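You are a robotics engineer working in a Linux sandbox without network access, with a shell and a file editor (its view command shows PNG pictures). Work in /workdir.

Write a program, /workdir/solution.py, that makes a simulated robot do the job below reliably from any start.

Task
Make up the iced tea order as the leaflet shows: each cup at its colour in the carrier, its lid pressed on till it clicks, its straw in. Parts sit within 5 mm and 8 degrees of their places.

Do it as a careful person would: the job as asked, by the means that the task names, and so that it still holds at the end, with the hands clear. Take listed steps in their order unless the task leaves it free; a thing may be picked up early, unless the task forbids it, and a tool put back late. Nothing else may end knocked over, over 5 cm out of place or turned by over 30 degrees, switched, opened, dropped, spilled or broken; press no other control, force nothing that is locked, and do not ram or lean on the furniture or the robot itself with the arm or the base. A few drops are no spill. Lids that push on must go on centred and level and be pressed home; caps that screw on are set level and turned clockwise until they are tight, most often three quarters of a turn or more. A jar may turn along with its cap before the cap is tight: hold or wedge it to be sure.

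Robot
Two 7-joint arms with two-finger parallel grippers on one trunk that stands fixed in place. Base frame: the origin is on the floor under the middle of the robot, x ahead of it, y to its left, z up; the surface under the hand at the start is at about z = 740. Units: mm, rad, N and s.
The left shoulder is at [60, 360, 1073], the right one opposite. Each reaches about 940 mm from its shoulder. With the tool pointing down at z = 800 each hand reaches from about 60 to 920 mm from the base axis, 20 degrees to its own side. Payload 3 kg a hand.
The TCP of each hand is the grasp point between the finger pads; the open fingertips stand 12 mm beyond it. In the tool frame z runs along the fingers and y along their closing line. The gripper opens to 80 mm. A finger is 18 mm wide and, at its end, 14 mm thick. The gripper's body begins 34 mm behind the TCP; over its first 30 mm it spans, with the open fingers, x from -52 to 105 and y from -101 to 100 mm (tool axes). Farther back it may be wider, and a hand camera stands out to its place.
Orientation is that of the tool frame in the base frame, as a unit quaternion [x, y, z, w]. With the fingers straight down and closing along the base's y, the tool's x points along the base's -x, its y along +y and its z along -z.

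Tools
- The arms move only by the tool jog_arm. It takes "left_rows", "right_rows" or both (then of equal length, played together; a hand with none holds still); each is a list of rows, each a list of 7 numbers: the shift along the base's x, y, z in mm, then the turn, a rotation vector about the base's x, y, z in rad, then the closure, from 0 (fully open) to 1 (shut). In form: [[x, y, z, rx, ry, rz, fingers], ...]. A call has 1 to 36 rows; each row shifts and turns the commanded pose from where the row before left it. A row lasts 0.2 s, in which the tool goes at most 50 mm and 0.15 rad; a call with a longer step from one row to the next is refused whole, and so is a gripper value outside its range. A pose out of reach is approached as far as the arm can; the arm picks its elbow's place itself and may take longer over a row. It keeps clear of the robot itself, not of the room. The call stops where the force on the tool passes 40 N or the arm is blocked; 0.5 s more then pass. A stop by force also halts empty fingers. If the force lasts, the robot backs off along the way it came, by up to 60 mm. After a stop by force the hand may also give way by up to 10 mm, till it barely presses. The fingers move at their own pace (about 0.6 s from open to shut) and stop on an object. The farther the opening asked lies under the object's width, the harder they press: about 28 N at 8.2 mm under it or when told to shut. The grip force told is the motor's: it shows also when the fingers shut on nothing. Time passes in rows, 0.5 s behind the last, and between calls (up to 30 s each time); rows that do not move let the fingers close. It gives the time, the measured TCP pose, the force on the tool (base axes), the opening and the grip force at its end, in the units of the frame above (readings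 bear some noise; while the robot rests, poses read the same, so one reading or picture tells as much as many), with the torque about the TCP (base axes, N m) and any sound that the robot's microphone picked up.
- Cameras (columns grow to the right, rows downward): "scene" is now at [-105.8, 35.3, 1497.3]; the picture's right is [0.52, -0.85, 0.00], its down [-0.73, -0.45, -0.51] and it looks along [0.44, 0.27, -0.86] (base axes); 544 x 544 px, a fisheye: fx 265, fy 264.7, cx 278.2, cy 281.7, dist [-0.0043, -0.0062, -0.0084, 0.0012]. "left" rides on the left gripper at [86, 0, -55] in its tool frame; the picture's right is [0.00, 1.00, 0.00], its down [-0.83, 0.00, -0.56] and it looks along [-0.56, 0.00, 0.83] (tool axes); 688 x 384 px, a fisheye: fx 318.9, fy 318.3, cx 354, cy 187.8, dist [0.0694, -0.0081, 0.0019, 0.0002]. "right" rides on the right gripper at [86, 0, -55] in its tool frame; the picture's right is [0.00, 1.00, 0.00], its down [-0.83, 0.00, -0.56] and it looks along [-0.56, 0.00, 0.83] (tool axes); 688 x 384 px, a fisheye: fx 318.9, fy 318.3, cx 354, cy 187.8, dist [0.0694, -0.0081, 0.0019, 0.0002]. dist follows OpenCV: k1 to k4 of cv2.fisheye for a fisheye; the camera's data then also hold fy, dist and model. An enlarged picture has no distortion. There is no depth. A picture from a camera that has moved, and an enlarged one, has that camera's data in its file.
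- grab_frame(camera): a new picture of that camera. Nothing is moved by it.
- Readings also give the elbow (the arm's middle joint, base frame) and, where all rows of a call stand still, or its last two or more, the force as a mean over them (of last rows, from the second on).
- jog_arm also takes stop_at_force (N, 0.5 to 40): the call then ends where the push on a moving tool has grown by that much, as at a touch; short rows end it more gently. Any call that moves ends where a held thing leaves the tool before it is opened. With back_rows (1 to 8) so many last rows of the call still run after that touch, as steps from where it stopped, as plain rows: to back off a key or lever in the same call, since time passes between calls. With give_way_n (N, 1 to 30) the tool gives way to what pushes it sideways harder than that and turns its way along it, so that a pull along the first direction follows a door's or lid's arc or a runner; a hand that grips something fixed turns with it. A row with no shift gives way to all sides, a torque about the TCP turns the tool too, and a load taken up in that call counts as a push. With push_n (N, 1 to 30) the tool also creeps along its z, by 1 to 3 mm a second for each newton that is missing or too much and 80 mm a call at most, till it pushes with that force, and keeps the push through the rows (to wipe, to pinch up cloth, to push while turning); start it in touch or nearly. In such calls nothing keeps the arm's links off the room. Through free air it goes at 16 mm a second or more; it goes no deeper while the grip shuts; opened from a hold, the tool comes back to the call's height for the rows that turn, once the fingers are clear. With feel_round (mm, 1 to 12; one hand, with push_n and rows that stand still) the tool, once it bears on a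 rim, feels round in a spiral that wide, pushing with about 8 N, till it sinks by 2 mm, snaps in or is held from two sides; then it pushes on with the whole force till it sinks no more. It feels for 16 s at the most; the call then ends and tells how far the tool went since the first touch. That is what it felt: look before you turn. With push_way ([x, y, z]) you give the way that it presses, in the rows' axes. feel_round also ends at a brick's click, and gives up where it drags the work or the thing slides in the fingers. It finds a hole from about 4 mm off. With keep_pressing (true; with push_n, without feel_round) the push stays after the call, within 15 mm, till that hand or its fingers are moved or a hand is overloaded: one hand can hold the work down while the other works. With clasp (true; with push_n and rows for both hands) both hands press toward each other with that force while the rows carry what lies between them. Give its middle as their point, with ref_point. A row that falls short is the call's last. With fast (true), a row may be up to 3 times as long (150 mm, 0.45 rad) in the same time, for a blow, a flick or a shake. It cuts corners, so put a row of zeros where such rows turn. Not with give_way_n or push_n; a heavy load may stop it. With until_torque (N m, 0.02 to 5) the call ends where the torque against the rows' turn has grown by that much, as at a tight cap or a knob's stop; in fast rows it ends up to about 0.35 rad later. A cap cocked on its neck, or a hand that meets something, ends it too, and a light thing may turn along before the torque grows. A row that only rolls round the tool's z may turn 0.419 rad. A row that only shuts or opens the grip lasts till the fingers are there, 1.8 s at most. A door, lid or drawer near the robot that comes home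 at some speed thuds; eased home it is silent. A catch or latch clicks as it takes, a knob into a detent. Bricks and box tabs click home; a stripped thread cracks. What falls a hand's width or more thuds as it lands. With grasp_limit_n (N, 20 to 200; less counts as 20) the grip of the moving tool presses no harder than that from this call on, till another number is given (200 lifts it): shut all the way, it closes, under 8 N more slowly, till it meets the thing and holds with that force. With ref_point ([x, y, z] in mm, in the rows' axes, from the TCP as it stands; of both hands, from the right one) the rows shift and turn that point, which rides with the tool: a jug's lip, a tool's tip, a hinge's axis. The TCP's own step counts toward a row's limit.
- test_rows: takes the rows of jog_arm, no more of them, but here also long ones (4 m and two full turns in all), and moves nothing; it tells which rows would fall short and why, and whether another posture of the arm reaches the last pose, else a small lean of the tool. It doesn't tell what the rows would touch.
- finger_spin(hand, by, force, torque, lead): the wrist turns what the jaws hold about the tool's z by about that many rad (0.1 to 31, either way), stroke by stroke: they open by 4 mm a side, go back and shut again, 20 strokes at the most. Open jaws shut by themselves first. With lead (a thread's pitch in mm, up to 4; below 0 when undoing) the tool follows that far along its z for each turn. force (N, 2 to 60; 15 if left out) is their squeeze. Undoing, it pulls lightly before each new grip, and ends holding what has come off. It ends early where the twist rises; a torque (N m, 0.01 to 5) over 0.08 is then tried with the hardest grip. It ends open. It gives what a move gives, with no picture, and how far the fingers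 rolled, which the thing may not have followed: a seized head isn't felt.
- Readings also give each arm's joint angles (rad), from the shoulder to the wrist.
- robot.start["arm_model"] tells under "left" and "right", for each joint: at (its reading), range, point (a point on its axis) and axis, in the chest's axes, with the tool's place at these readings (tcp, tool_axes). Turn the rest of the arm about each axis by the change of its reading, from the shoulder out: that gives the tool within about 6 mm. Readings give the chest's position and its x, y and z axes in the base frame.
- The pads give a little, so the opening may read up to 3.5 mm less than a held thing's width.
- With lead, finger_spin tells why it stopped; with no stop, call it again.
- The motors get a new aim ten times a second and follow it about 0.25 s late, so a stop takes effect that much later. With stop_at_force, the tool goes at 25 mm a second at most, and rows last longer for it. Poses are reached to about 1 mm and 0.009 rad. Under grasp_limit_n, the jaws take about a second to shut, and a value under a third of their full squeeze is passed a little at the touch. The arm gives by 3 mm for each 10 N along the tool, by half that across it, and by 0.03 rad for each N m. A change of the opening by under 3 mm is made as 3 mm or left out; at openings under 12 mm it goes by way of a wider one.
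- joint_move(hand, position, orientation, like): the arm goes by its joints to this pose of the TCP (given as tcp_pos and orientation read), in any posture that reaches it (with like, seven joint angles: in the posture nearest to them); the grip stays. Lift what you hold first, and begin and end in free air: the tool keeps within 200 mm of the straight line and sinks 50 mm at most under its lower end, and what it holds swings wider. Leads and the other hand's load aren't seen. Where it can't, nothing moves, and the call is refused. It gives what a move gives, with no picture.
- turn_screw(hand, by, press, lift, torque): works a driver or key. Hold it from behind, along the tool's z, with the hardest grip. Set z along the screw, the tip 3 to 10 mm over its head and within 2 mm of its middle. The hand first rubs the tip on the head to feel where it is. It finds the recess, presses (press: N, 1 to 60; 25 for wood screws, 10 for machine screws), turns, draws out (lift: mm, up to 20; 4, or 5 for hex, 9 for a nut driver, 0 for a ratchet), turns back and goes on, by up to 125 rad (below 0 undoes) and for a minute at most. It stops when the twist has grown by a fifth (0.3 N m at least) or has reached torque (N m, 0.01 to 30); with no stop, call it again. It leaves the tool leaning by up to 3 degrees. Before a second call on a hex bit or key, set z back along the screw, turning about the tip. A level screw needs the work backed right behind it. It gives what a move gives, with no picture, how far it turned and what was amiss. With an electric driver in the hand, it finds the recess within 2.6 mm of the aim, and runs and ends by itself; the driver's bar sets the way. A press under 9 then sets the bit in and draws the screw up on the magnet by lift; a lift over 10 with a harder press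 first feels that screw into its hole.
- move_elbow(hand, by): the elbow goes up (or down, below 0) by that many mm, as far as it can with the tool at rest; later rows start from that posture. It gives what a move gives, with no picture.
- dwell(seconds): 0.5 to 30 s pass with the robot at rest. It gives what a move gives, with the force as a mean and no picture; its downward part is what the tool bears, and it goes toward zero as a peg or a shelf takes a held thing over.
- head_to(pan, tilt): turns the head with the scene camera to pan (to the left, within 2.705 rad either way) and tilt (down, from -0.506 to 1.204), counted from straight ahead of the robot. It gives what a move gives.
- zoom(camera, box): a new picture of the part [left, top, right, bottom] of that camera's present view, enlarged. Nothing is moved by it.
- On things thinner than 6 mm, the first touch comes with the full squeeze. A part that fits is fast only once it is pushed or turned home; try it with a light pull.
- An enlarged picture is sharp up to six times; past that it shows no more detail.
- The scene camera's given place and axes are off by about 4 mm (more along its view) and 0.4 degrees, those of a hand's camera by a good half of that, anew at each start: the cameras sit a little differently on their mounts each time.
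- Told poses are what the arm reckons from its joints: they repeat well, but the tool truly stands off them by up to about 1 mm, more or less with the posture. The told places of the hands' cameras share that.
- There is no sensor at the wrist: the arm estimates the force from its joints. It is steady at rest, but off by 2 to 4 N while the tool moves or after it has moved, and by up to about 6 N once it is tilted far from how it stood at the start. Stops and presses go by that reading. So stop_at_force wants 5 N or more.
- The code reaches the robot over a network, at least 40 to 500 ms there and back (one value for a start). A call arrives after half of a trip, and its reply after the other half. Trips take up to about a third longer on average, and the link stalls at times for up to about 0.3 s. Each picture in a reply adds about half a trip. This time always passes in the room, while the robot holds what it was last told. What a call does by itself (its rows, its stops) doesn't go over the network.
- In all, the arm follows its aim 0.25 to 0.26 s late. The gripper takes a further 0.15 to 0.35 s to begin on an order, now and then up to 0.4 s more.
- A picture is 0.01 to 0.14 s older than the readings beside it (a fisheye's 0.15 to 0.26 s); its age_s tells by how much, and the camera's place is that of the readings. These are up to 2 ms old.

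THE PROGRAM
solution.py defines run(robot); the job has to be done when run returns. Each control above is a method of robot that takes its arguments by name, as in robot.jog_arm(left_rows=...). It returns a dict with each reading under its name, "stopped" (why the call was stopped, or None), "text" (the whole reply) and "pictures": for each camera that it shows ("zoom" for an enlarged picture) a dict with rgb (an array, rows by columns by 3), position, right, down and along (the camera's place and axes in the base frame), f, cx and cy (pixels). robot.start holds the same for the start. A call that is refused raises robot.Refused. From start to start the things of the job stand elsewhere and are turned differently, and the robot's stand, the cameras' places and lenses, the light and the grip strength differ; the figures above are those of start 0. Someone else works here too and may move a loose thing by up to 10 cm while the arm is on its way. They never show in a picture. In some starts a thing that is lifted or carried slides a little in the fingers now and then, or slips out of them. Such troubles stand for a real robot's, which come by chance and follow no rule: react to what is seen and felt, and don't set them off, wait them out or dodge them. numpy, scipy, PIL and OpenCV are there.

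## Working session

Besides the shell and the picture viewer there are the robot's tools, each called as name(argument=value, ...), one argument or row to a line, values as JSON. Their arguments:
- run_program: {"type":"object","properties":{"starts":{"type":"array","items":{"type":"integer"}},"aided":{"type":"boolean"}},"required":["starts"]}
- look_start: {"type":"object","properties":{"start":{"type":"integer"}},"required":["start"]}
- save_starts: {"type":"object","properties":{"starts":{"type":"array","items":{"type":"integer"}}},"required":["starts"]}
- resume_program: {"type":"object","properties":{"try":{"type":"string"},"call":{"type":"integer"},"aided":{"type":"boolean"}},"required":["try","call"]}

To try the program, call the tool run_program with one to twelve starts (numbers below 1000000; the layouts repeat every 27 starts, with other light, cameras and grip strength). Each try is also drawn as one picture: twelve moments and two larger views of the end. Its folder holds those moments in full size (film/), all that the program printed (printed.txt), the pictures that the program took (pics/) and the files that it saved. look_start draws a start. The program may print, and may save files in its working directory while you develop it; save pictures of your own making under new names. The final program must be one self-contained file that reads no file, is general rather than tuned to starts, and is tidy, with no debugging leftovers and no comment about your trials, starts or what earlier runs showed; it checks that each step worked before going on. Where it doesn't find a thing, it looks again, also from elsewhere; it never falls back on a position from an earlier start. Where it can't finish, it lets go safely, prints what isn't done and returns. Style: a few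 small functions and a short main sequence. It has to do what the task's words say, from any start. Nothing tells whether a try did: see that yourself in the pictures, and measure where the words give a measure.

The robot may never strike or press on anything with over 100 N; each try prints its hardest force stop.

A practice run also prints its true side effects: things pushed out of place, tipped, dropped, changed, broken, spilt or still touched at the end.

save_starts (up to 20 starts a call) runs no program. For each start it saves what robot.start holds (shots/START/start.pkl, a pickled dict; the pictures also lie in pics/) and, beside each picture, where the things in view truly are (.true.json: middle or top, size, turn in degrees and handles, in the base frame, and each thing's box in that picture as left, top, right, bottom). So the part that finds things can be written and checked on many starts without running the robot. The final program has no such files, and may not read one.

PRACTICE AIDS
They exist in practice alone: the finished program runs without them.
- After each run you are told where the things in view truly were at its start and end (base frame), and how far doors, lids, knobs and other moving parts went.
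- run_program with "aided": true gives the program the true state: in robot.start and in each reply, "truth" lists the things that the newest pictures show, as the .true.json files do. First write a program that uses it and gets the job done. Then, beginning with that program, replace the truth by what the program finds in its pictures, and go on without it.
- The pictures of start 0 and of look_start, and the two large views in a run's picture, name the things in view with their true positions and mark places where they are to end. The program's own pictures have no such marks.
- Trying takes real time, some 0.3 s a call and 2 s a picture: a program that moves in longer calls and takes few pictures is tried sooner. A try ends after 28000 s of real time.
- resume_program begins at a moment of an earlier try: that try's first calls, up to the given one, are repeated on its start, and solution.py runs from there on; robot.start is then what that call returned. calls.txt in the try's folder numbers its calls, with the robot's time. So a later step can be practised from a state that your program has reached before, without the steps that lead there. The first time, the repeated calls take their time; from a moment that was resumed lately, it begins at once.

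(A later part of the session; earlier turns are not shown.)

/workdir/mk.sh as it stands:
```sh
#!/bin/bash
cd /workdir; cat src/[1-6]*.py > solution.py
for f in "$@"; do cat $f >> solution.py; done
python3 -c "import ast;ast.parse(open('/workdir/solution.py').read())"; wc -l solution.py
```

```bash
cd /workdir && cat src/1_parts.py src/2_vision.py
```

```text
"""Makes up the iced tea order: carrier square on the board, then cups, lids and straws, colour by colour.

Each round parks the hands, finds all parts by fitting their outlines to the three cameras' pictures, takes the
next part that is not in its place there, and checks it from close by. Lengths are in mm, poses are 4 x 4 matrices.
A part's origin is the middle of its foot; labels face its -y.
"""
import itertools
from collections import namedtuple
from contextlib import suppress

import cv2
import numpy as np
from numpy.linalg import inv, norm
from scipy.spatial.transform import Rotation

TABLE_Z = 740.0
BOARD_SIZE = (760, 260, 12)
POCKET_X = {"red": 84, "green": 0, "yellow": -84}
HEIGHT = {"board": 12, "block": 33, "carrier": 38, "cup": 95, "lid": 16, "straw": 150}
# How far above its seat a part first meets the thing that takes it, and how far above it waits to be looked at.
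ENTRY = {"carrier": 3, "cup": 34, "lid": 6, "straw": 101}
HOVER = {"carrier": 20, "cup": 50, "lid": 66, "straw": 125}
PRESS_FORCES = (17, 23, 29)
MAX_TRIES = 9


# Geometry

def frame(place=(0, 0, 0), axes=np.eye(3)):
    pose = np.eye(4)
    pose[:3, :3], pose[:3, 3] = axes, place
    return pose


def turn(axis, degrees):
    return frame(axes=Rotation.from_euler(axis, degrees, degrees=True).as_matrix())


def raised(pose, height):
    return frame((0, 0, height)) @ pose


def moved(pose, points):
    return np.asarray(points, float) @ pose[:3, :3].T + pose[:3, 3]


def step_between(start, end):
    """Shift and rotation vector, in the base's axes, that lead from one pose to another."""
    return np.r_[end[:3, 3] - start[:3, 3], Rotation.from_matrix(end[:3, :3] @ start[:3, :3].T).as_rotvec()]


def apart(one, other):
    """The distance and the angle in degrees between two poses."""
    step = step_between(one, other)
    return np.array([norm(step[:3]), np.degrees(norm(step[3:]))])


def tilt_of(pose):
    return np.degrees(np.arccos(np.clip(pose[2, 2], -1, 1)))


def spin_of(pose):
    return np.degrees(np.arctan2(pose[1, 0] - pose[0, 1], pose[0, 0] + pose[1, 1]))


def levelled(pose, height):
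    """The pose set upright about the point of its axis at that height."""
    return frame(moved(pose, (0, 0, height)) - (0, 0, height)) @ turn("z", spin_of(pose))


def wrapped(degrees):
    return (degrees + 180) % 360 - 180


def lathe(*profile, count=48):
    """Points on circles round the z axis, each circle given as radius and height."""
    a = (np.arange(count) + 0.5) * 2 * np.pi / count
    return np.vstack([np.c_[r * np.cos(a), r * np.sin(a), np.full(count, z)] for r, z in profile])


def lattice(xs, ys, zs):
    return np.stack(np.meshgrid(xs, ys, zs), axis=-1).reshape(-1, 3).astype(float)


DOWN = turn("y", 180)


# Parts

def shape_of(kind, colour):
    """What a part looks like: for each tint, convex pieces that in turn add (True) or cut away (False) its patch."""
    if kind == "cup":
        tea = [(True, lathe((26.3, 75.5)))] if colour == "red" else []
        return {colour: [(True, lathe((21.8, 0), (28.9, 95))), (False, lathe((27.8, 95)))] + tea}
    if kind == "lid":
        return {colour: [(True, lathe((31.4, 0), (31.4, 7.8), (30.2, 9))), (True, lathe((22, 9), (22, 14.5), (20.5, 16)))]}
    if kind == "lid on cup":
        return {colour: [(True, lathe((21.8, -89.3), (28.5, 0)))] + shape_of("lid", colour)[colour]}
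    if kind == "straw":
        return {colour: [(True, lathe((4, 0), (4, 150), count=24))]}
    if kind == "carrier":
        corners = lathe((10, 4), (10, 35), (7.5, 38), count=16)
        cell = corners + np.sign(corners) * (31.5, 29.5, 0)
        pulp = [(True, lattice((-126, 126), (-40, 40), (0, 4)))] + [(True, cell + (x, 0, 0)) for x in POCKET_X.values()]
        return {"pulp": pulp, **{c: [(True, lattice((x - 22, x + 22), (-36, -30), 38))] for c, x in POCKET_X.items()}}
    if kind == "block":
        return {"wood": [(True, lattice((-75, 75), (-20, 20), (0, 33)))]}
    return {"plain": [(True, lattice((-0.5, 0.5), (-0.5, 0.5), 1) * BOARD_SIZE)]}


def skin_of(kind):
    """Points on a part that a hand has to keep clear of. The board's stand for the leaflet leaning behind it."""
    if kind == "cup":
        return lathe(*np.linspace((22, 0), (29, 95), 8), count=20)
    if kind == "lid":
        return lathe((31.5, 0), (31.5, 9), (22, 16), (9, 16), count=20)
    if kind == "straw":
        return lathe(*np.linspace((4, 0), (4, 150), 14), count=4)
    if kind == "carrier":
        return lattice(np.linspace(-126, 126, 19), np.linspace(-40, 40, 7), (0, 38))
    if kind == "block":
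        return lattice(np.linspace(-75, 75, 12), np.linspace(-20, 20, 4), (0, 16, 33))
    sheet = lattice(np.linspace(-260, 260, 27), 160, np.linspace(0, 260, 14))
    return sheet + sheet[:, 2:] * (0, 0.53, 0)


class Part:
    """A thing on the table, with the part that takes it and its seat there."""

    def __init__(self, kind, colour=None, base=None, seat=(0, 0, 0)):
        self.kind, self.colour, self.base, self.seat = kind, colour, base, frame(seat)
        self.name = f"{colour} {kind}" if colour else kind
        self.shape, self.skin, self.height = shape_of(kind, colour), skin_of(kind), HEIGHT[kind]
        self.bounds = np.array([[self.skin.min(0), self.skin.max(0)]])
        self.freedom = np.array([1, 1, 1, 1, 1, colour is None])
        self.pose, self.tries = None, 0
        self.placed = self.closed = False

    def middle(self):
        return moved(self.pose, (0, 0, self.height / 2))

    def rests_on(self, other):
        return self.placed and (self.base is other or self.base.rests_on(other))


class Trouble(Exception):
    """A step did not work out; the job goes on with a fresh look at the table."""


# Seeing

# Trapezoids over hue (degrees) and saturation.
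TINTS = {
    "red": ((-30, -18, 6, 16), (0.22, 0.55, 1, 2)),
    "green": ((85, 110, 160, 180), (0.16, 0.42, 1, 2)),
    "yellow": ((38.5, 42.5, 62, 75), (0.3, 0.6, 1, 2)),
    "pulp": ((22, 29, 42, 48), (0.14, 0.27, 0.44, 0.56)),
    "wood": ((20, 27, 36, 41), (0.25, 0.46, 0.64, 0.74)),
}
# Corners of one open finger's dark pad, in the tool frame.
PAD = np.array([[7.3, 50.5, 10.9], [7.3, 39.8, 10.9], [-4.8, 41.3, 14.2], [-10.1, 41.4, 13.2],
                [-10.1, 40.8, -4.1], [-10.1, 49.1, -4.3], [7.3, 50.3, -4.1]])
# How far a fit may take a pose along the base's x, y and z (mm) and about its own (rad).
FREE = (30, 30, 30, 0.5, 0.5, 0.5)
UPRIGHT = (30, 30, 30, 0, 0, 0.5)
FLAT = (30, 30, 0, 0, 0, 0.5)
SHIFT = (8, 8, 8, 0, 0, 0)
THREADED = (0.5, 0.5, 10, 0.2, 0.2, 0)


class View:
    """An enlarged picture, balanced to grey, with its camera and a map of the depth beyond which things are hidden."""

    def __init__(self, picture, correction=np.eye(4)):
        self.eye, self.axes = picture["position"], np.array([picture["right"], picture["down"], picture["along"]])
        self.f, self.centre = picture["f"], np.array([picture["cx"], picture["cy"]])
        rgb = cv2.GaussianBlur(np.asarray(picture["rgb"], np.float32), (0, 0), 0.7) + 1
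        few = rgb[::4, ::4].reshape(-1, 3)
        grey = few[(np.ptp(few, axis=1) < 0.25 * few.max(1)) & (few.max(1) > 40) & (few.max(1) < 245)]
        if len(grey) > 500:
            rgb /= np.median(grey / grey.mean(1, keepdims=True), axis=0)
        hue, self.saturation, self.value = cv2.split(cv2.cvtColor(rgb, cv2.COLOR_RGB2HSV))
        self.hue = (hue + 90) % 360 - 90
        self.maps = {"dark": -2 * np.log(self.value), "plain": 6 * np.log(self.value)}
        self.correct(correction)
        self.hide([])

    def correct(self, correction):
        self.eye, self.axes = moved(correction, self.eye), self.axes @ correction[:3, :3].T
        slopes = (np.dstack(np.indices(self.hue.shape)[::-1]) - self.centre) / self.f
        self.rays = np.float32(slopes @ self.axes[:2] + self.axes[2])

    def hide(self, solids):
        """Leaves out what lies behind these convex solids, and also what lies before those that look alike."""
        depth = self.maps["depth"] = np.zeros_like(self.value)
        depth[4:-4, 4:-4] = 1e5
        for pose, points, alike in solids:
            eye = moved(inv(pose), self.eye)
            gap = np.clip(eye, points.min(0), points.max(0)) - eye
            uv, ahead = self.project(moved(pose, points))
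            if gap.any() and np.sum(ahead > 5) > 2:
                polygon, mask = cv2.convexHull(np.int32(uv[ahead > 5].round())), np.zeros(depth.shape, np.uint8)
                inside = cv2.polylines(cv2.fillConvexPoly(mask, polygon, 1), [polygon], True, 1, 5).view(bool)
                entry = np.max(gap[:, None] / (pose[:3, :3].T @ self.rays[inside].T + 1e-9), axis=0)
                depth[inside] = 0 if alike else np.minimum(depth[inside], entry)

    def tint(self, name):
        if name not in self.maps:
            hues, saturations = TINTS[name]
            self.maps[name] = np.float32(np.interp(self.hue, hues, (0, 1, 1, 0)) * np.interp(self.value, (12, 24), (0, 1))
                                         * np.interp(self.saturation, saturations, (0, 1, 1, 0)))
        return self.maps[name]

    def project(self, points):
        """The points' pixels and depths."""
        x, y, depth = np.tensordot(self.axes, points - self.eye, (1, -1))
        depth = np.maximum(depth, 1)
        return np.stack([self.f * x / depth + self.centre[0], self.f * y / depth + self.centre[1]], axis=-1), depth

    def lookup(self, layer, uv):
        uv = np.clip(uv + 0.5, 0, len(layer) - 1).astype(int)
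        return layer[uv[..., 1], uv[..., 0]]

    def shows(self, uv, depth):
        return depth < self.lookup(self.maps["depth"], uv)

    def contrast(self, name, uv, step):
        inner, outer = (cv2.remap(self.tint(name), np.float32(at), None, cv2.INTER_LINEAR, borderMode=cv2.BORDER_REPLICATE)
                        for at in (uv - step, uv + step))
        return np.abs(inner - outer) if name == "plain" else inner - outer


def hull(view, points, pose):
    """A convex piece's contour in the view: its corners, their pixels, and the sides' outward normals and lengths."""
    uv, _ = view.project(moved(pose, points))
    order = cv2.convexHull(np.float32(uv), returnPoints=False).ravel()
    order = np.append(order, order[0])
    sides = np.diff(uv[order], axis=0)
    lengths = norm(sides, axis=1) + 1e-9
    return points[order], uv[order], sides[:, ::-1] * (1, -1) / lengths[:, None], lengths


def outline(view, shape, pose, count, margin):
    """For each tint, the shape's points that lie on the rim of its patch, and the outward normals in the picture."""
    for name, pieces in shape.items():
        hulls = [(adds, *hull(view, points, pose)) for adds, points in pieces
                 if adds or (view.eye - moved(pose, points[0])) @ pose[:3, 2] > 0]
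        points, normals = [], []
        for adds, corners, _, outward, lengths in hulls:
            ends = np.r_[0, np.cumsum(lengths ** 0.7)]
            at = np.interp((np.arange(count) + 0.5) / count * ends[-1], ends, np.arange(len(ends)))
            side = at.astype(int)
            points.append(corners[side] + (at - side)[:, None] * (corners[side + 1] - corners[side]))
            normals.append(outward[side] if adds else -outward[side])
        points, normals = np.vstack(points), np.vstack(normals)
        probes = view.project(moved(pose, points))[0] + np.array([-margin, margin])[:, None, None] * normals
        painted = np.zeros(probes.shape[:2], bool)
        for adds, _, uv, outward, _ in hulls:
            painted[np.all(probes @ outward.T < np.sum(uv[:-1] * outward, axis=1), axis=-1)] = adds
        on_rim = painted[0] & ~painted[1]
        if on_rim.any():
            yield name, points[on_rim], normals[on_rim]


def edge_gaps(view, shape, pose, reach):
    """Rows of: outline point, direction across the outline, distance along it to the seen edge, pixels per mm."""
    rows = [np.empty((0, 8))]
    for name, points, normals in outline(view, shape, pose, 90, 2.5):
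        points = moved(pose, points)
        uv, depth = view.project(points)
        scales = view.f / depth
        span = int(np.clip(reach * np.median(scales), 2, 90)) + 1
        steps = np.arange(-span, span + 1)
        drop = view.contrast(name, uv[:, None] + steps[:, None] * normals[:, None], 1.5 * normals[:, None])
        peaks = drop[:, 1:-1] >= np.maximum(drop[:, :-2], drop[:, 2:])
        best = 1 + np.argmax(peaks * (np.tanh(drop) * np.exp(-0.7 * (steps / span) ** 2))[:, 1:-1], axis=1)
        weights = np.maximum(drop, 1e-6) ** 2 * (np.abs(steps - steps[best, None]) <= 2)
        gaps = np.where(drop[np.arange(len(uv)), best] > 0.25, weights @ steps / weights.sum(1), np.nan)
        across = np.c_[normals, -np.sum(normals * (uv - view.centre), axis=1) / view.f] @ view.axes
        rows.append(np.c_[points, across, gaps / scales, scales][view.shows(uv, depth)])
    return np.vstack(rows)


def fit(views, shape, start, slack, reach=8.0, pivot=(0, 0, 0)):
    """Moves a pose till the shape's outline lies on the pictures' edges. Gives it and the share that lies on them.

    Colours bleed, so each picture's edges are allowed to lie about a pixel inward or outward all round.
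    """
    pose, change, pivot = start, np.zeros(6 + len(views)), moved(start, pivot)
    stiffness = 1 / np.r_[np.maximum(slack, 1e-6), np.ones(len(views))] ** 2
    for width in np.geomspace(reach, 1.2, 3 + int(min(reach, 8))):
        rows = [edge_gaps(view, shape, pose, width) for view in views]
        rows = np.c_[np.vstack(rows), np.repeat(np.eye(len(views)), [len(some) for some in rows], axis=0)]
        seen = rows[np.isfinite(rows[:, 6])]
        gaps, spread = seen[:, 6], np.maximum(width / 4, 0.7 / seen[:, 7])
        levers = np.cross(seen[:, :3] - pivot - change[:3], seen[:, 3:6]) @ start[:3, :3]
        slope, step = np.c_[seen[:, 3:6], levers, seen[:, 8:] / seen[:, 7:8]], 0 * change
        for _ in range(4):
            weighted = slope.T / (3 * spread * (1 + ((gaps - slope @ step) / (2 * spread)) ** 2)) ** 2
            step = np.linalg.solve(weighted @ slope + np.diag(stiffness), weighted @ gaps - stiffness * change)
        change[:6] += step[:6]
        pose = frame(pivot + change[:3], Rotation.from_rotvec(start[:3, :3] @ change[3:6]).as_matrix()) @ frame(-pivot) @ start
    return pose, np.sum(np.abs(gaps - slope @ step) < np.maximum(0.7, 1.5 / seen[:, 7])) / max(len(rows), 20)


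def likeness(views, shape, pose, shifts, count):
    """For each shift of the pose: the contrast summed over the outline's visible points, their number, and that of all."""
    total, shown, whole = np.zeros(len(shifts)), np.zeros(len(shifts)), 1e-9
    typical = frame(shifts.mean(0)) @ pose
    for view in views:
        margin = max(1.8, 3.5 * view.f / view.project(typical[:3, 3])[1])
        for name, points, normals in outline(view, shape, typical, count, margin):
            uv, depth = view.project(moved(pose, points) + shifts[:, None])
            visible = view.shows(uv, depth)
            total += np.sum(np.clip(view.contrast(name, uv, margin * normals), 0, 1) * visible, axis=1)
            shown += visible.sum(1)
            whole += len(normals)
    return total, shown, whole


def merit(views, shape, pose, shifts=np.zeros((1, 3)), count=36):
    total, shown, whole = likeness(views, shape, pose, shifts, count)
    return total / np.maximum(shown, 0.5 * whole)


def fit_part(views, part, start, slack, height):
    """As fit, turning about that height. A straw's sides fit anywhere along it, so it is slid to where its ends do."""
    pose, share = fit(views, part.shape, start, slack * part.freedom, 8, (0, 0, height))
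    if part.kind == "straw":
        slides = np.arange(-45, 46, 1.5)
        slide = slides[np.argmax(merit(views, part.shape, pose, np.outer(slides, pose[:3, 2]), 120) - np.abs(slides) / 2000)]
        pose, share = fit(views, part.shape, pose @ frame((0, 0, slide)), slack * part.freedom, 6, (0, 0, height - slide))
    return pose, share


def tinted_spots(views, name, spots, radius):
    """The spots that have the tint within that radius in at least two views, or in the only one."""
    votes = 0
    for view in views:
        uv, depth = view.project(spots)
        size = 2 * int(radius * view.f / depth.mean()) + 1
        votes = votes + (view.lookup(cv2.dilate(view.tint(name) * (view.maps["depth"] > 0), np.ones((size, size))), uv) > 0.6)
    return spots[votes >= min(2, len(views))]


def search(views, part, turns, spots, slack, rise=(-7, 20)):
    """The pose that suits the pictures best, starting from these turns with the middle at these spots, and its merit.

    The height of the part's lowest point over the table is taken to lie within rise.
    """
    middle, found = np.array([0, 0, part.height / 2]), []
    cells = (spots[:, :2] - spots[:, :2].min(0, initial=1e4)) // 160 @ (1, 100)
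    for attitude, cell in itertools.product(turns, np.unique(cells)):
        pose = attitude @ frame(-middle)
        lowest = spots[:, 2] + moved(pose, part.skin)[:, 2].min() - TABLE_Z
        shifts = spots[(cells == cell) & (lowest > rise[0]) & (lowest < rise[1])]
        if len(shifts):
            shifts = shifts[np.argsort(-merit(views, part.shape, pose, shifts, 10))[:12]]
            merits = merit(views, part.shape, pose, shifts)
            found.append((merits.max(), frame(shifts[merits.argmax()]) @ pose))
    found.sort(key=lambda entry: -entry[0])
    poses = [fit_part(views, part, pose, slack, middle[2])[0] for _, pose in found[:4]]
    return max(((pose, merit(views, part.shape, pose)[0]) for pose in poses), key=lambda entry: entry[1], default=(None, 0))


def attitudes(tilts, step):
    """Turns that lean a part by these tilts to all sides, about that many degrees apart."""
    return [turn("z", side) @ turn("y", tilt) for tilt in tilts
            for side in np.linspace(0, 360, 1 + int(359 * np.sin(np.radians(tilt)) / step), endpoint=False)]


def guesses(kind):
    """Turns to search a part in, with the slack and rise for the search: the likely ones first."""
    if kind == "cup":
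        return [(attitudes((0, 86), 15), FREE, (-7, 22)), (attitudes(range(0, 181, 15), 20), FREE, (-7, 60))]
    if kind == "lid":
        return [(attitudes((0, 20), 20), FREE, (-7, 130)), (attitudes((40, 60, 80), 20), FREE, (-7, 120))]
    if kind == "straw":
        return [(attitudes((0, 90), 4), FREE, (-7, 22)), (attitudes(range(0, 91, 6), 6), FREE, (-7, 130))]
    if kind == "block":
        return [([turn("z", angle) for angle in range(0, 180, 6)], FLAT, (10, 14))]
    return [([turn("z", angle) for angle in range(0, 360, 8)], FREE, (-4, 17))]


def with_label(views, cup):
    """The cup's pose, spun about its axis to where its white label is seen, or else to the side that is not seen."""
    wall = lathe(*np.linspace((25.4, 46), (27.2, 70), 7), count=180).reshape(7, 180, 3)
    points, outward = moved(cup.pose, wall), (wall * (1, 1, 0) / 26 - (0, 0, 0.07)) @ cup.pose[:3, :3].T
    whiteness = np.zeros(180)
    for view in views:
        facing = np.sum((view.eye - points) * outward, axis=-1) / norm(view.eye - points, axis=-1)
        uv, depth = view.project(points)
        weight = np.maximum(facing - 0.15, 0) * view.shows(uv, depth) * view.f / depth
        whiteness += np.sum(weight * (0.5 - view.lookup(view.tint(cup.colour), uv)), axis=0)
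    sides = np.arange(1, 360, 2)
    cover = np.clip(25.5 - np.abs(wrapped(sides - sides[:, None])) / 2, 0, 1) @ whiteness
    odds = np.exp((cover - cover.max()) / (0.01 * np.ptp(cover) + 1e-9))
    return cup.pose @ turn("z", np.degrees(np.angle(odds @ np.exp(1j * np.radians(sides)))) + 90)


def enlarge(robot, camera, lens, eye, axes, points):
    """A picture of that camera, enlarged so that it just shows these points."""
    local = (np.asarray(points) - eye) @ np.transpose(axes)
    slopes = np.clip(local[:, :2] / np.maximum(local[:, 2:], 1), -1.2, 1.2)
    middle, half = (slopes.min(0) + slopes.max(0)) / 2, max(np.ptp(slopes, axis=0).max() / 2, 0.2)
    ends = middle + half * np.array([[-1, 0], [1, 0], [0, -1], [0, 1]])
    spread = norm(ends, axis=1, keepdims=True) + 1e-9
    uv = lens["f"] * ends * np.arctan(spread) / spread + (lens["cx"], lens["cy"])
    size = np.array(np.shape(lens["rgb"])[1::-1])
    corners = np.r_[np.clip(uv.min(0), 0, size - 40), np.clip(uv.max(0), 40, size)]
    return robot.zoom(camera=camera, box=[int(c) for c in corners])["pictures"]["zoom"]
```

```bash
cd /workdir && cat src/3_arm.py src/4_table.py
```

```text
# Arms

REACH = 706
ELBOW_UP = [0, 0, 0, 2, 0, 1, 0]
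CAMERA = frame((86, 0, -55), np.transpose([[0, 1, 0], [-0.827, 0, -0.562], [-0.562, 0, 0.827]]))


def hand_boxes(opening):
    """Low and high corners, in the tool frame, of the fingers' three sections, the body, its two boxes and its neck."""
    y = opening / 2
    finger = [((-9, y, -4), (9, y + 14, 12)), ((-10, y + 5, -15), (10, y + 21, -4)), ((-11, y + 4, -32), (11, y + 27, -15))]
    fingers = [np.sort(np.multiply(section, (1, side, 1)), axis=0) for section in finger for side in (1, -1)]
    return np.array(fingers + [((-24, -104, -155), (24, 104, -33)), ((-54, -22, -85), (-24, 22, -40)),
                               ((45, -18, -92), (114, 18, -44)), ((-50, -50, -290), (50, 50, -100))])


def box_corners(boxes):
    return np.where(lattice((0, 1), (0, 1), (0, 1)), boxes[:, 1:], boxes[:, :1])


class Arm:
    """One arm with its gripper, its camera and the part that it holds."""

    def __init__(self, robot, hand):
        self.robot, self.hand, self.side = robot, hand, 1 if hand == "left" else -1
        self.shoulder = np.add(robot.start["chest position"], (60, 360 * self.side, 0))
        self.opening, self.camera_error, self.load, self.heard_click = 80.0, None, None, False
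        self.pose = self.width = self.joints = None
        self.read(robot.start)

    def read(self, reply):
        before, held, load = self.pose, self.width, self.load
        self.pose = frame(reply[self.hand + "_tcp_pos"], Rotation.from_quat(reply[self.hand + "_orientation"]).as_matrix())
        self.width, self.joints = reply[self.hand + "_width"], reply[self.hand + "_joint angles"]
        self.heard_click |= any(sound in reply["text"].partition("heard")[2] for sound in ("snap", "click"))
        if load:
            load.pose = self.pose @ inv(before) @ load.pose
            if self.width < max(held - 5, 3):
                self.load = load.pose = None
                raise Trouble("it slipped out of the fingers")
        return reply

    def rows(self, poses, stride, twist=0.13):
        rows = []
        for start, end in zip([self.pose] + poses, poses):
            step = step_between(start, end)
            count = 1 + int(max(norm(step[:3]) / stride, norm(step[3:]) / twist))
            rows += [(step / count).tolist() + [1 - self.opening / 80]] * count
        return rows

    def move(self, poses, stride=36, **options):
        """Goes through the poses, in steps of at most stride per row, and tells why it was stopped, if it was."""
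        rows = self.rows(poses + poses[-1:], stride)
        for first in range(0, len(rows), 36):
            reply = self.read(self.robot.jog_arm(**{self.hand + "_rows": rows[first:first + 36]}, **options))
            if reply["stopped"]:
                break
        return reply["stopped"]

    def settle(self, pose):
        for _ in range(3):
            if self.move([pose], 15) or norm(step_between(self.pose, pose) * (1, 1, 0.3, 100, 100, 0)) < 0.8:
                break

    def feel(self, pose):
        """Goes slowly toward the pose until something is touched, and gives how far short of it the hand stopped."""
        self.move([pose], 4, stop_at_force=6)
        return apart(self.pose, pose)[0]

    def press(self, direction):
        """Presses along the direction, harder each time, until a click is heard."""
        for force in PRESS_FORCES:
            self.move([self.pose] * 6, push_n=force, push_way=direction.tolist())
            if self.heard_click:
                break
        return self.heard_click

    def grip(self, opening):
        self.opening, self.load = min(opening, 80), None
        self.move([self.pose], grasp_limit_n=22)

    def straighten(self):
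        """Brings the elbow back up where it has wandered to the side, since that shortens the arm's reach."""
        if abs(self.joints[2]) > 0.5 and not self.load:
            with suppress(self.robot.Refused):
                self.read(self.robot.joint_move(hand=self.hand, position=self.pose[:3, 3].tolist(), like=ELBOW_UP,
                                                orientation=Rotation.from_matrix(self.pose[:3, :3]).as_quat().tolist()))

    def can_follow(self, poses):
        try:
            return "short" not in self.robot.test_rows(**{self.hand + "_rows": self.rows(poses, 1000, 1.5)})["text"]
        except self.robot.Refused:
            return False

    def bearing(self, place):
        return np.degrees(np.arctan2(place[1] - self.shoulder[1], place[0] - self.shoulder[0]))

    def heading(self, pose):
        """The tool's turn about the vertical, counted within the range of the wrist."""
        middle = self.bearing(pose[:3, 3]) - 45 * self.side
        return middle + wrapped(spin_of(pose @ DOWN) - middle)

    def wrist(self, pose):
        neck, axis = moved(pose, (0, 0, -207)), pose[:3, 2]
        inward = (self.shoulder - neck) * (1, 1, 0)
        inward -= inward @ axis * axis
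        return neck + 88 * inward / (norm(inward) + 1e-9)

    def strain(self, pose, lift):
        """How awkward it is to reach this pose and that far above it; infinite where it is out of reach."""
        twist, lean = self.heading(pose) - self.bearing(pose[:3, 3]), 180 - tilt_of(pose)
        stretch = norm(self.wrist(pose) - self.shoulder + [(0, 0, 0), (0, 0, lift)], axis=1).max()
        if stretch > REACH or abs(twist + 45 * self.side) > 150 or lean > 92:
            return np.inf
        return 0.3 * max(0, stretch - 670) + 8 * (twist / 100) ** 2 + 0.6 * lean + lean ** 2 / 100

    def route(self, start, end, height, count=5):
        """Poses that lead up to at least that height, across, turning the way that the wrist allows, and down."""
        places = [np.maximum(pose[:3, 3], (-np.inf, -np.inf, height)) for pose in (start, end)]
        headings = self.heading(start), self.heading(end)
        leans = [step_between(DOWN, turn("z", -heading) @ pose)[3:] for heading, pose in zip(headings, (start, end))]
        return [frame(place) @ turn("z", heading) @ frame(axes=Rotation.from_rotvec(lean).as_matrix()) @ DOWN
                for place, heading, lean in zip(*(np.linspace(*ends, count) for ends in (places, headings, leans)))] + [end]

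    def look(self, points):
        camera = self.pose @ CAMERA
        picture = enlarge(self.robot, self.hand, self.robot.start["pictures"][self.hand], camera[:3, 3], camera[:3, :3].T, points)
        return View(picture) if self.camera_error is None else View(picture, frame(-self.pose[:3, :3] @ self.camera_error))

    def watch(self, points):
        """Turns on the spot toward these points and looks at them."""
        x, y, _ = points.mean(0) - self.pose[:3, 3]
        self.move([frame(self.pose[:3, 3]) @ turn("z", np.degrees(np.arctan2(y, max(x, 30)))) @ turn("y", 166)])
        return self.look(points)

    def calibrate(self):
        """Finds how the camera sits on its mount from where it sees the open fingers' pads."""
        if self.camera_error is None and self.opening == 80:
            view = self.look(moved(self.pose, lattice(0, (-62, 62), 8)))
            pose, share = fit([view], {"dark": [(True, PAD), (True, PAD * (1, -1, 1))]}, self.pose, SHIFT, 6)
            if share > 0.7:
                self.camera_error = moved(inv(self.pose), pose[:3, 3])


# The table

# Where the hands wait and look from: ahead of and beside the board's middle, height, turn inward.
LOOKOUTS = ((-190, 330, 1110, 25), (-60, 300, 1120, 65), (-280, 220, 1100, 0))


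class Table:
    """The robot and what it knows of the things before it."""

    def __init__(self, robot):
        self.robot, self.arms = robot, [Arm(robot, "left"), Arm(robot, "right")]
        self.board, self.block = Part("board"), Part("block")
        self.carrier = Part("carrier", None, self.board, (0, -55, 12))
        cups = [Part("cup", colour, self.carrier, (x, 0, 4)) for colour, x in POCKET_X.items()]
        lids = [Part("lid", cup.colour, cup, (0, 0, 89.3)) for cup in cups]
        straws = [Part("straw", lid.colour, lid, (0, 0, -85.3)) for lid in lids]
        self.steps = [[self.carrier], cups, lids, straws]
        self.parts = [self.carrier] + cups + lids + straws
        self.head, self.head_error, self.views = None, np.eye(4), []

    def known(self, without=None):
        return [part for part in [self.block] + self.parts if part.pose is not None and part is not without]

    def obstacles(self, without=None):
        return np.vstack([moved(part.pose, part.skin) for part in [self.board] + self.known(without)])

    def inset(self, points):
        """How far inside the board's edges these points lie, seen from above."""
        return np.min(np.divide(BOARD_SIZE[:2], 2) - np.abs(moved(inv(self.board.pose), points)[..., :2]), axis=-1)

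    def floor(self, points):
        return TABLE_Z + BOARD_SIZE[2] * (self.inset(points) > -3)

    def centre(self):
        if self.board.pose is not None:
            return self.board.pose[:3, 3]
        return np.array([680, np.mean([self.robot.start[arm.hand + "_tcp_pos"][1] for arm in self.arms]), TABLE_Z])

    def unhide(self, views, part):
        """Has the views leave out what the hands and the other parts hide of this one."""
        solids = [(arm.pose, corners, False) for arm in self.arms for corners in box_corners(hand_boxes(arm.width - 4))]
        solids += [(other.pose, points, bool(part.colour) and other.colour == part.colour) for other in self.known(part)
                   for adds, points in next(iter(other.shape.values())) if adds and not other.closed]
        for view in views:
            view.hide(solids)
        return views

    def update(self, part, pose):
        """Notes a part's new pose; what is fitted to it goes along."""
        for other in self.parts:
            if other.rests_on(part):
                other.pose = pose @ inv(part.pose) @ other.pose
        part.pose = pose

    def measure(self, part, views, slack=FREE, pivot=0.9):
        """Fits the part in these views, level if that suits them as well, and tells whether it is there."""
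        views, height = self.unhide(views, part), pivot * part.height
        pose, share = fit_part(views, part, part.pose, FLAT if part.placed else slack, height)
        if slack is FREE and not part.placed and tilt_of(pose) < 10:
            level, even = fit(views, part.shape, levelled(pose, height), UPRIGHT * part.freedom, 3, (0, 0, height))
            if even > share - 0.05:
                pose, share = level, even
        if share > 0.55:
            self.update(part, pose)
        return share > 0.55

    def align(self, view, part):
        """Shifts a view's camera so that it sees the part where it is known to be; tells whether it sees it."""
        pose, share = fit(self.unhide([view], part), part.shape, part.pose, SHIFT, 10)
        view.correct(part.pose @ inv(pose))
        return share > 0.5

    def agrees(self, part):
        """Whether the last survey's pictures do not speak against the part's pose."""
        total, shown, _ = likeness(self.unhide(self.views, part), part.shape, part.pose, np.zeros((1, 3)), 36)
        return shown[0] < 8 or total[0] > 0.5 * shown[0]

    def park(self, arm, lookout=LOOKOUTS[0]):
        ahead, beside, height, inward = lookout
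        pose = frame(np.r_[self.centre()[:2] + (ahead, beside * arm.side), height]) @ turn("z", -inward * arm.side) @ turn("y", 166)
        if arm.pose[2, 3] < 1000:
            arm.move([raised(arm.pose, 1000 - arm.pose[2, 3])])
        arm.opening = 0 if arm.load else 80
        if any(apart(arm.pose, pose) > (20, 4)) or arm.width < arm.opening - 3:
            arm.move(arm.route(arm.pose, pose, 0)[1:-1], 48)
            arm.straighten()

    def gaze(self, points):
        if self.head is None:
            self.robot.head_to(pan=float(np.arctan2(self.centre()[1], self.centre()[0] + 150)), tilt=0.8)
            self.robot.dwell(seconds=0.5)
            self.head = self.robot.grab_frame(camera="scene")["pictures"]["scene"]
        axes = [self.head["right"], self.head["down"], self.head["along"]]
        return View(enlarge(self.robot, "scene", self.head, self.head["position"], axes, points), self.head_error)

    def overview(self, wide=1.0):
        return self.gaze(self.centre() + wide * lattice((-200, 200), (-520, 520), 0))

    def find_board(self):
        """Finds the straw block by its wood, and the board under it by its edges."""
        views = self.unhide([self.overview(1.15)], self.block)
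        spots = self.centre() + lattice(np.arange(-250, 350, 4), np.arange(-450, 450, 4), 28.5)
        turns = [turn("z", angle) for angle in range(-130, -49, 5)]
        block, quality = search(views, self.block, turns, tinted_spots(views, "wood", spots, 5), FLAT)
        if quality > 0.3:
            spots = moved(block, lattice(np.arange(-120, 121, 4), np.arange(-150, 60, 4), -6))
            turns = [turn("z", spin_of(block) + angle) for angle in range(-8, 9)]
            board, quality = search(views, self.board, turns, spots, FLAT)
            self.board.pose = board if quality > 0.35 else None

    def mount_error(self, view, play):
        """The correction, shifting a camera by about that much, that makes it see the board where it is."""
        board, slack = self.board, (play, play, play, 0.01, 0.01, 0.01)
        pose, share = fit(self.unhide([view], board), board.shape, board.pose, slack, 10 + 3 * play, moved(inv(board.pose), view.eye))
        return board.pose @ inv(pose) if share > 0.5 else np.eye(4)

    def look_around(self):
        """Takes the three cameras' views of the table and makes them agree on the board, as the hands measure it."""
        views = [arm.look(moved(arm.pose @ CAMERA, lattice((-100, 100), (-60, 20), 100))) for arm in self.arms]
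        overview = self.overview()
        if not self.views:
            self.board.pose, _ = fit(self.unhide(views, self.board), self.board.shape, self.board.pose, FLAT, 30)
            self.head_error = self.mount_error(overview, 6)
            overview.correct(self.head_error)
        for view in views:
            view.correct(self.mount_error(view, 1))
        self.views = views + [overview]

    def find(self, part):
        """Searches the whole table for a part, first as it usually stands or lies, then in any attitude."""
        views, step = self.unhide(self.views, part), 8 if part is self.carrier else 5
        spots = moved(self.board.pose, lattice(np.arange(-590, 590, step), np.arange(-370, 200, step), np.arange(3.5, 150, step)))
        spots = tinted_spots(views, next(iter(part.shape)), spots, 14 if part.kind == "cup" else step - 2)
        best = None, 0.4
        for turns, slack, rise in guesses(part.kind):
            best = max(best, search(views, part, turns, spots, slack, rise), key=lambda entry: entry[1])
            if best[1] > 0.6:
                break
        return best[0]

    def track(self, part):
        """Searches for a part unless it is seen where it was. One that is in its place has to be seen elsewhere."""
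        if part.pose is not None and self.agrees(part):
            return
        pose = self.find(part)
        if pose is None:
            part.pose = part.pose if part.placed else None
        elif not part.placed or part is self.carrier or norm(moved(pose, (0, 0, part.height / 2)) - part.middle()) > 10:
            self.update(part, levelled(pose, part.height / 2) if tilt_of(pose) < (8 if part.kind == "lid" else 3) else pose)
            part.placed = any(other.rests_on(part) for other in self.parts)
            if part.kind == "cup":
                part.pose = with_label(self.views, part)

    def survey(self):
        """Parks the hands and brings the loose things' poses up to date, looking from elsewhere while one is missing."""
        for lookout in LOOKOUTS:
            if self.board.pose is None:
                for arm in self.arms:
                    self.park(arm, lookout)
                self.find_board()
                if self.board.pose is None:
                    continue
            for arm in self.arms:
                self.park(arm, lookout)
                arm.calibrate()
            self.look_around()
            self.track(self.block)
            for part in [self.carrier] + sorted(self.parts[1:], key=lambda part: part.placed):
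                if not (part.closed or part.base.closed or any(arm.load is part for arm in self.arms)):
                    self.track(part)
            if all(part.pose is not None for part in self.parts):
                return

    def inspect(self, arm, part, anchor=None):
        """Close views of a part: that hand's, and with an anchor a second one, made to agree with the first on it.

        There are none where the anchor is not seen.
        """
        points = np.vstack([moved(each.pose, box_corners(each.bounds + [[-15], [15]])[0]) for each in (part, anchor or part)])
        views = [arm.look(points)]
        if anchor is None:
            return views
        sightings = int(self.measure(anchor, views))
        for look in (self.arms[arm is self.arms[0]].watch, self.gaze):
            if sightings < 2 and self.align(view := look(points), anchor):
                views, sightings = views + [view], sightings + 1
        return views if sightings else []
```

```bash
cd /workdir && cat src/5_plan.py src/6_job.py
```

```text
# Planning

# The part's pose, the tool's pose in the part's frame, the width held and the opening to come with.
Grip = namedtuple("Grip", "part tool width opening")
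# What takes a part, the part's pose in that one's frame, the height at which they meet, and how unwelcome it is.
Seat = namedtuple("Seat", "base pose entry cost")
# The least and the comfortable clearance of each box of hand_boxes, and last of the wrist.
NEEDED = np.array([0.2, 0.2, 1, 1, 2, 2, 4, 4, 4, 5, 5])
WANTED = np.array([8, 8, 10, 10, 12, 12, 25, 25, 25, 30, 30])
APPROACH = 70
# Where a part may be held, the tool's turns about the part's axis and slants to it, the width there, and the opening.
ALL_ROUND = range(0, 360, 15)
HOLDS = {
    "carrier": [((0, y, 31), (0, 180), range(-20, 21, 10), 16, 36) for y in (-31, 31)]
               + [((x, 0, 31), (90, 270), range(-20, 21, 10), 36, 55) for x in (-42, 42)],
    "cup": [((0, 0, 80), ALL_ROUND, range(-88, 89, 8), 56, 76)],
    "lid": [((0, 0, 12), ALL_ROUND, range(-30, 31, 5), 43, 58)],
    "straw": [((0, 0, 137), ALL_ROUND, range(-108, 109, 6), 7.5, 28)]
             + [((0, 0, z), (0, 180), (-105, -90, -75, 75, 90, 105), 7.5, 24) for z in (87, 112)],
}


def distances(pose, boxes, points):
    """How near the points come to each of the boxes, which are given in the pose's frame."""
    local = moved(inv(pose), points[norm(points - pose[:3, 3], axis=1) < 330]).T
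    outside = np.maximum(np.maximum(boxes[:, 0, :, None] - local, local - boxes[:, 1, :, None]), 0)
    return norm(outside, axis=1).min(1, initial=200)


def clearances(table, pose, boxes, obstacles):
    corners = moved(pose, box_corners(boxes))
    return np.minimum(distances(pose, boxes, obstacles), np.min(corners[..., 2] - table.floor(corners), axis=1))


def hand_clearances(table, arm, pose, opening, obstacles):
    wrist = arm.wrist(pose)
    room = min(norm(obstacles - wrist, axis=1).min(), wrist[2] - table.floor(wrist)) - 75
    return np.append(clearances(table, pose, hand_boxes(opening), obstacles), room)


def fingertip(down, depth):
    """The point of the pads that lies that far above the fingers' lowest edge; down is given in the tool frame."""
    x = np.clip(20 * down[0], -5, 5)
    return np.array([x, 0, 12 - (depth - 9 * abs(down[0]) + x * down[0]) / max(down[2], 0.5)])


def grips(table, part):
    """Ways to take a part: the carrier by a wall, a cup under its rim, a lid by its boss, a straw toward an end."""
    poses = [part.pose] + [part.pose @ frame((0, 0, part.height)) @ DOWN] * (part.kind == "straw")
    for pose, (point, sides, pitches, width, opening) in itertools.product(poses, HOLDS[part.kind]):
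        uphill = turn("z", 0 if part.kind == "carrier" else np.degrees(np.arctan2(pose[2, 1], pose[2, 0])))
        if part.kind == "straw":
            pose, uphill = pose @ uphill, np.eye(4)
        above = moved(pose, point)[2] - table.floor(moved(pose, point))
        for side, pitch in itertools.product(sides, pitches):
            tool, pinch = frame(point) @ uphill @ turn("z", side) @ turn("y", 180 - pitch), np.array([0, 0, 4])
            if part.kind == "lid":
                pinch = fingertip(-tool[2, :3], 2.3)
            elif part.kind == "straw" and above < 12:
                pinch = fingertip(-(pose @ tool)[2, :3], max(above, 4) - 0.8)
            if (pose @ tool)[2, 2] < -0.4:
                yield Grip(pose, tool @ frame(-pinch), width, opening)


def spare_seats(table, part):
    """Free places to stand a part: the block's empty holes for a straw, else on the board or in front of it."""
    obstacles = table.obstacles(part)
    if part.kind == "straw":
        holes = [frame((x, 0, 5)) for x in (-50, 0, 50) if table.block.pose is not None]
        return [Seat(table.block, hole, 28, 0) for hole in holes
                if distances(raised(table.block.pose @ hole, 50), part.bounds, obstacles)[0] > 12]
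    seats = []
    for x, y, z in np.vstack([lattice(range(-240, 241, 20), range(-85, -24, 15), 12), lattice(range(-240, 241, 40), (-190, -240), 0)]):
        room = distances(table.board.pose @ frame((x, y, z)), part.bounds, obstacles)[0]
        if room > 10:
            seats.append(Seat(table.board, frame((x, y, z)), 3, np.hypot(x, y + 55) / 8 + max(0, 50 - room) + 40 * (z == 0)))
    return sorted(seats, key=lambda seat: seat.cost)[:24:4]


def open_beds(table, part):
    """Places on the board with room all round, to lay a cup or straw where it can be taken at any slant."""
    if part.kind not in ("cup", "straw"):
        return []
    tilt, height = (86, 25.5) if part.kind == "cup" else (90, 4)
    lying = [frame((x, -40, 12 + height)) @ turn("z", side) @ turn("y", tilt) @ frame((0, 0, -part.height / 2))
             for x in (-270, -130, 0, 130, 270) for side in (0, 180, 270)]
    obstacles = table.obstacles(part)
    return [Seat(table.board, pose, 3, 0) for pose in lying if distances(table.board.pose @ pose, part.bounds, obstacles)[0] > 60]


def spun(part, seats):
    """The seats with the part turned all ways about its axis; labels should face the front."""
    labelled = part.kind in ("carrier", "cup")
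    return [seat._replace(pose=seat.pose @ turn("z", angle), cost=seat.cost + labelled * (150 * (angle != 0) + abs(angle)))
            for seat in seats for angle in range(-180, 180, 15)]


def backed(pose):
    """The tool drawn back from a grip: upward, but in the plane between the fingers."""
    up = (0, 0, 1) - pose[2, 1] * pose[:3, 1]
    return frame(APPROACH * up / norm(up)) @ pose


def waiting(part, seat, tool):
    """The tool's pose over a seat for the last look: so far aside that like colours do not overlap in its picture."""
    pose = raised(seat.base.pose @ seat.pose @ tool, HOVER[part.kind])
    away = -(pose[:3, :3] @ CAMERA[:3, 3]) * (1, 1, 0)
    return frame(30 * away / max(norm(away), 30)) @ pose if seat.base.colour else pose


def clear_route(table, arm, start, end, load=None, tool=None):
    """The lowest route between two poses of the tool on which the hand and its load keep clear of everything."""
    obstacles, opening = table.obstacles(load), 60 if load else 80
    for height in np.arange(start[2, 3] + 20 if load else 950, 1150, 10):
        if all(hand_clearances(table, arm, pose, opening, obstacles).min() > 15
               and (not load or clearances(table, pose @ inv(tool), load.bounds, obstacles)[0] > 18)
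               for pose in arm.route(start, end, height, 24)[:-1]):
            break
    return arm.route(start, end, height)


def ranked(table, part, holds, seats):
    """The ways to bring a part to a seat that are in reach and touch nothing, as arm, grip and seat, easiest first."""
    obstacles, efforts, ways = table.obstacles(part), {}, []

    def effort(arm, pose, opening):
        key = (arm, opening, *pose[:3].round(2).flat)
        if key not in efforts:
            efforts[key] = arm.strain(pose, max(APPROACH, HOVER[part.kind]))
            if efforts[key] < np.inf:
                room = hand_clearances(table, arm, pose, opening, obstacles)
                efforts[key] += np.inf if any(room < NEEDED) else 30 * np.sum(np.maximum(1 - room / WANTED, 0) ** 2)
        return efforts[key]

    for arm, grip in holds:
        taking = 0 if arm.load else effort(arm, grip.part @ grip.tool, grip.opening)
        if taking < np.inf:
            ways += [(taking + seat.cost + effort(arm, seat.base.pose @ seat.pose @ grip.tool, grip.width + 12), arm, grip, seat)
                     for seat in seats]
    return [way[1:] for way in sorted(ways, key=lambda way: way[0]) if way[0] < np.inf]


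def plan(table, part, holds, aside=False):
    """The arm, grip and seat for a part: its own seat if that can be done, else a spare one to take it from anew."""
    own = [] if aside or not part.base.placed else [Seat(part.base, part.seat, ENTRY[part.kind], 0)]
    for seats in (own, spare_seats(table, part), open_beds(table, part)):
        ways = ranked(table, part, holds, spun(part, seats)) if seats else []
        for arm, grip, seat in (ways[rank ** 2] for rank in range(20) if rank ** 2 < len(ways)):
            taking, setting = grip.part @ grip.tool, seat.base.pose @ seat.pose @ grip.tool
            coming = [] if arm.load else clear_route(table, arm, arm.pose, backed(taking)) + [taking]
            if arm.can_follow(coming + clear_route(table, arm, taking, waiting(part, seat, grip.tool), part, grip.tool) + [setting]):
                return arm, grip, seat
    raise Trouble("no arm can bring it to its place")


# The job

def travel(table, arm, pose):
    tool = arm.load and inv(arm.load.pose) @ arm.pose
    stopped = arm.move(clear_route(table, arm, arm.pose, pose, arm.load, tool), 28 if arm.load else 40)
    if any(apart(arm.pose, pose) > (10, 4)):
        raise Trouble(f"the arm did not get there ({stopped or 'out of reach'})")


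def pick(table, part):
    """Takes the part, after a last look from right above it, and gives the arm that holds it."""
    arm, grip, _ = plan(table, part, list(itertools.product(table.arms, grips(table, part))))
    table.park(table.arms[arm is table.arms[0]])
    part.pose, arm.opening = grip.part, grip.opening
    travel(table, arm, backed(part.pose @ grip.tool))
    views = table.inspect(arm, part, table.carrier if part.kind == "straw" else part if tilt_of(part.pose) > 1 else None)
    if not views or not table.measure(part, views):
        part.pose = None
        raise Trouble("it is not where it was")
    target = part.pose @ grip.tool
    if any(apart(target, grip.part @ grip.tool) > (8, 6)):
        raise Trouble("it lies otherwise than it seemed")
    arm.settle(frame(0.5 * step_between(target, backed(target))[:3]) @ target)
    if arm.feel(target) > 3.5:
        raise Trouble("the fingers met something")
    arm.grip(0)
    if abs(arm.width - grip.width) > 4.5:
        raise Trouble("the fingers did not close on it")
    arm.load = part
    return arm


def aim(table, arm, part, seat):
    """Sees the held part and its seat in the same pictures; gives the tool's pose that would join them, or None."""
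    views = table.inspect(arm, part, None if seat.base is table.board else seat.base)
    if not views:
        table.survey()
        return None
    swings = [arm.pose @ turn("y", angle) @ inv(arm.pose) @ part.pose for angle in sorted(range(-60, 61, 2), key=abs)]
    if not table.measure(part, views):
        expected, part.pose = part.pose, max(swings, key=lambda pose: merit(views, part.shape, pose)[0])
        if not table.measure(part, views):
            part.pose = expected
    if part.kind == "cup":
        part.pose = with_label(views, part)
    return seat.base.pose @ seat.pose @ inv(part.pose) @ arm.pose


def lower(arm, part, seat, target):
    """Lowers the held part into its seat, pressing a lid until it clicks; if it does not go home, lifts it again."""
    up, closing = seat.base.pose[:3, 2], seat.base.kind == "cup"
    arm.heard_click = False
    arm.settle(frame((seat.entry + 12) * up) @ target)
    home = arm.feel(frame(-1.5 * up) @ target) < (6 if closing else 4.5) and (not closing or arm.press(-up))
    if not home:
        arm.move([frame(HOVER[part.kind] * up) @ target], 15)
    elif closing:
        seat.base.closed, part.shape = True, shape_of("lid on cup", part.colour)
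    return home


def let_go(table, arm):
    """Opens the fingers and draws them back; a part still held in the air is first lowered until it rests."""
    if arm.load:
        lowest = moved(arm.load.pose, arm.load.skin)
        arm.load = None
        arm.feel(raised(arm.pose, np.max(table.floor(lowest) - lowest[:, 2])))
    arm.grip(max(arm.width + 12, 28))
    arm.move([backed(arm.pose)], 18)


def deliver(table, arm, part):
    """Brings the held part to its seat, or after several failures to a spare one."""
    for attempt in range(8):
        tool = inv(part.pose) @ arm.pose
        _, _, seat = plan(table, part, [(arm, Grip(part.pose, tool, arm.width, 0))], attempt > 5)
        travel(table, arm, waiting(part, seat, tool))
        target = aim(table, arm, part, seat)
        if target is not None and all(apart(target, seat.base.pose @ seat.pose @ tool) < (15, 8)) and lower(arm, part, seat, target):
            arm.load = None
            return
    raise Trouble("it does not go into its place")


def stands_well(table):
    """Whether the carrier stands flat and whole on the board or the table, with its labels to the front."""
    pose, inset = inv(table.board.pose) @ table.carrier.pose, table.inset(moved(table.carrier.pose, table.carrier.skin))
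    return (tilt_of(pose) < 2 and (inset.min() > -5 or inset.max() < 0) and abs(spin_of(pose)) < 10
            and abs(pose[0, 3]) < 250 and -250 < pose[1, 3] < -15)


def confirm(table, arm, part):
    """Looks at the place where a part belongs, and notes whether it sits there."""
    part.pose = part.base.pose @ part.seat
    views = table.inspect(arm, part, part.base if part.kind == "straw" else table.carrier)
    seen = bool(views) and table.measure(part, views, *((THREADED, 0.63) if part.kind == "straw" else ()))
    if not seen and not part.base.closed:
        part.pose = None
        return
    if part.kind == "cup":
        part.pose = with_label(views, part)
    error = inv(part.base.pose @ part.seat) @ part.pose
    sits = norm(levelled(error, part.height / 2)[:3, 3]) < 4 and tilt_of(error) < 7
    part.placed = part.base.closed if part.kind == "lid" else sits and (abs(spin_of(error)) < 5 or part.tries > 4)
    if part.placed and part.kind != "straw":
        part.pose = part.base.pose @ part.seat @ frame(moved(error, (0, 0, part.height)) * (1, 1, 0))


def bring(table, part):
    """One try at putting a part in its place; the hands are empty afterwards."""
    part.tries += 1
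    try:
        deliver(table, pick(table, part), part)
    except (Trouble, table.robot.Refused) as trouble:
        print(f"{part.name}: {trouble}")
    for arm in table.arms:
        if arm.opening == 0:
            let_go(table, arm)
            if part.base.placed and norm((part.base.pose @ part.seat - arm.pose)[:2, 3]) < 20:
                confirm(table, arm, part)


def next_part(table):
    """Looks over the table and gives the part whose turn it is, or None."""
    table.survey()
    if table.carrier.pose is None:
        return None
    if stands_well(table):
        table.carrier.pose[2, 3] = table.floor(table.carrier.middle())
    table.carrier.placed |= stands_well(table) or table.carrier.tries >= MAX_TRIES
    for step in table.steps:
        ready = [part for part in step if not part.placed and part.pose is not None and part.tries < MAX_TRIES
                 and (part.base.placed or part is table.carrier)]
        if ready:
            return min(ready, key=lambda part: part.tries // 3)
    return None


def run(robot):
    table = Table(robot)
    while part := next_part(table):
        bring(table, part)
    missing = [part.name for part in table.parts if not part.placed]
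    print("Not done: " + ", ".join(missing) if missing else "The order is made up.")
```

```bash
cd /workdir && ./mk.sh dev_wrap.py && nproc
```

```text
1138 solution.py
2
```

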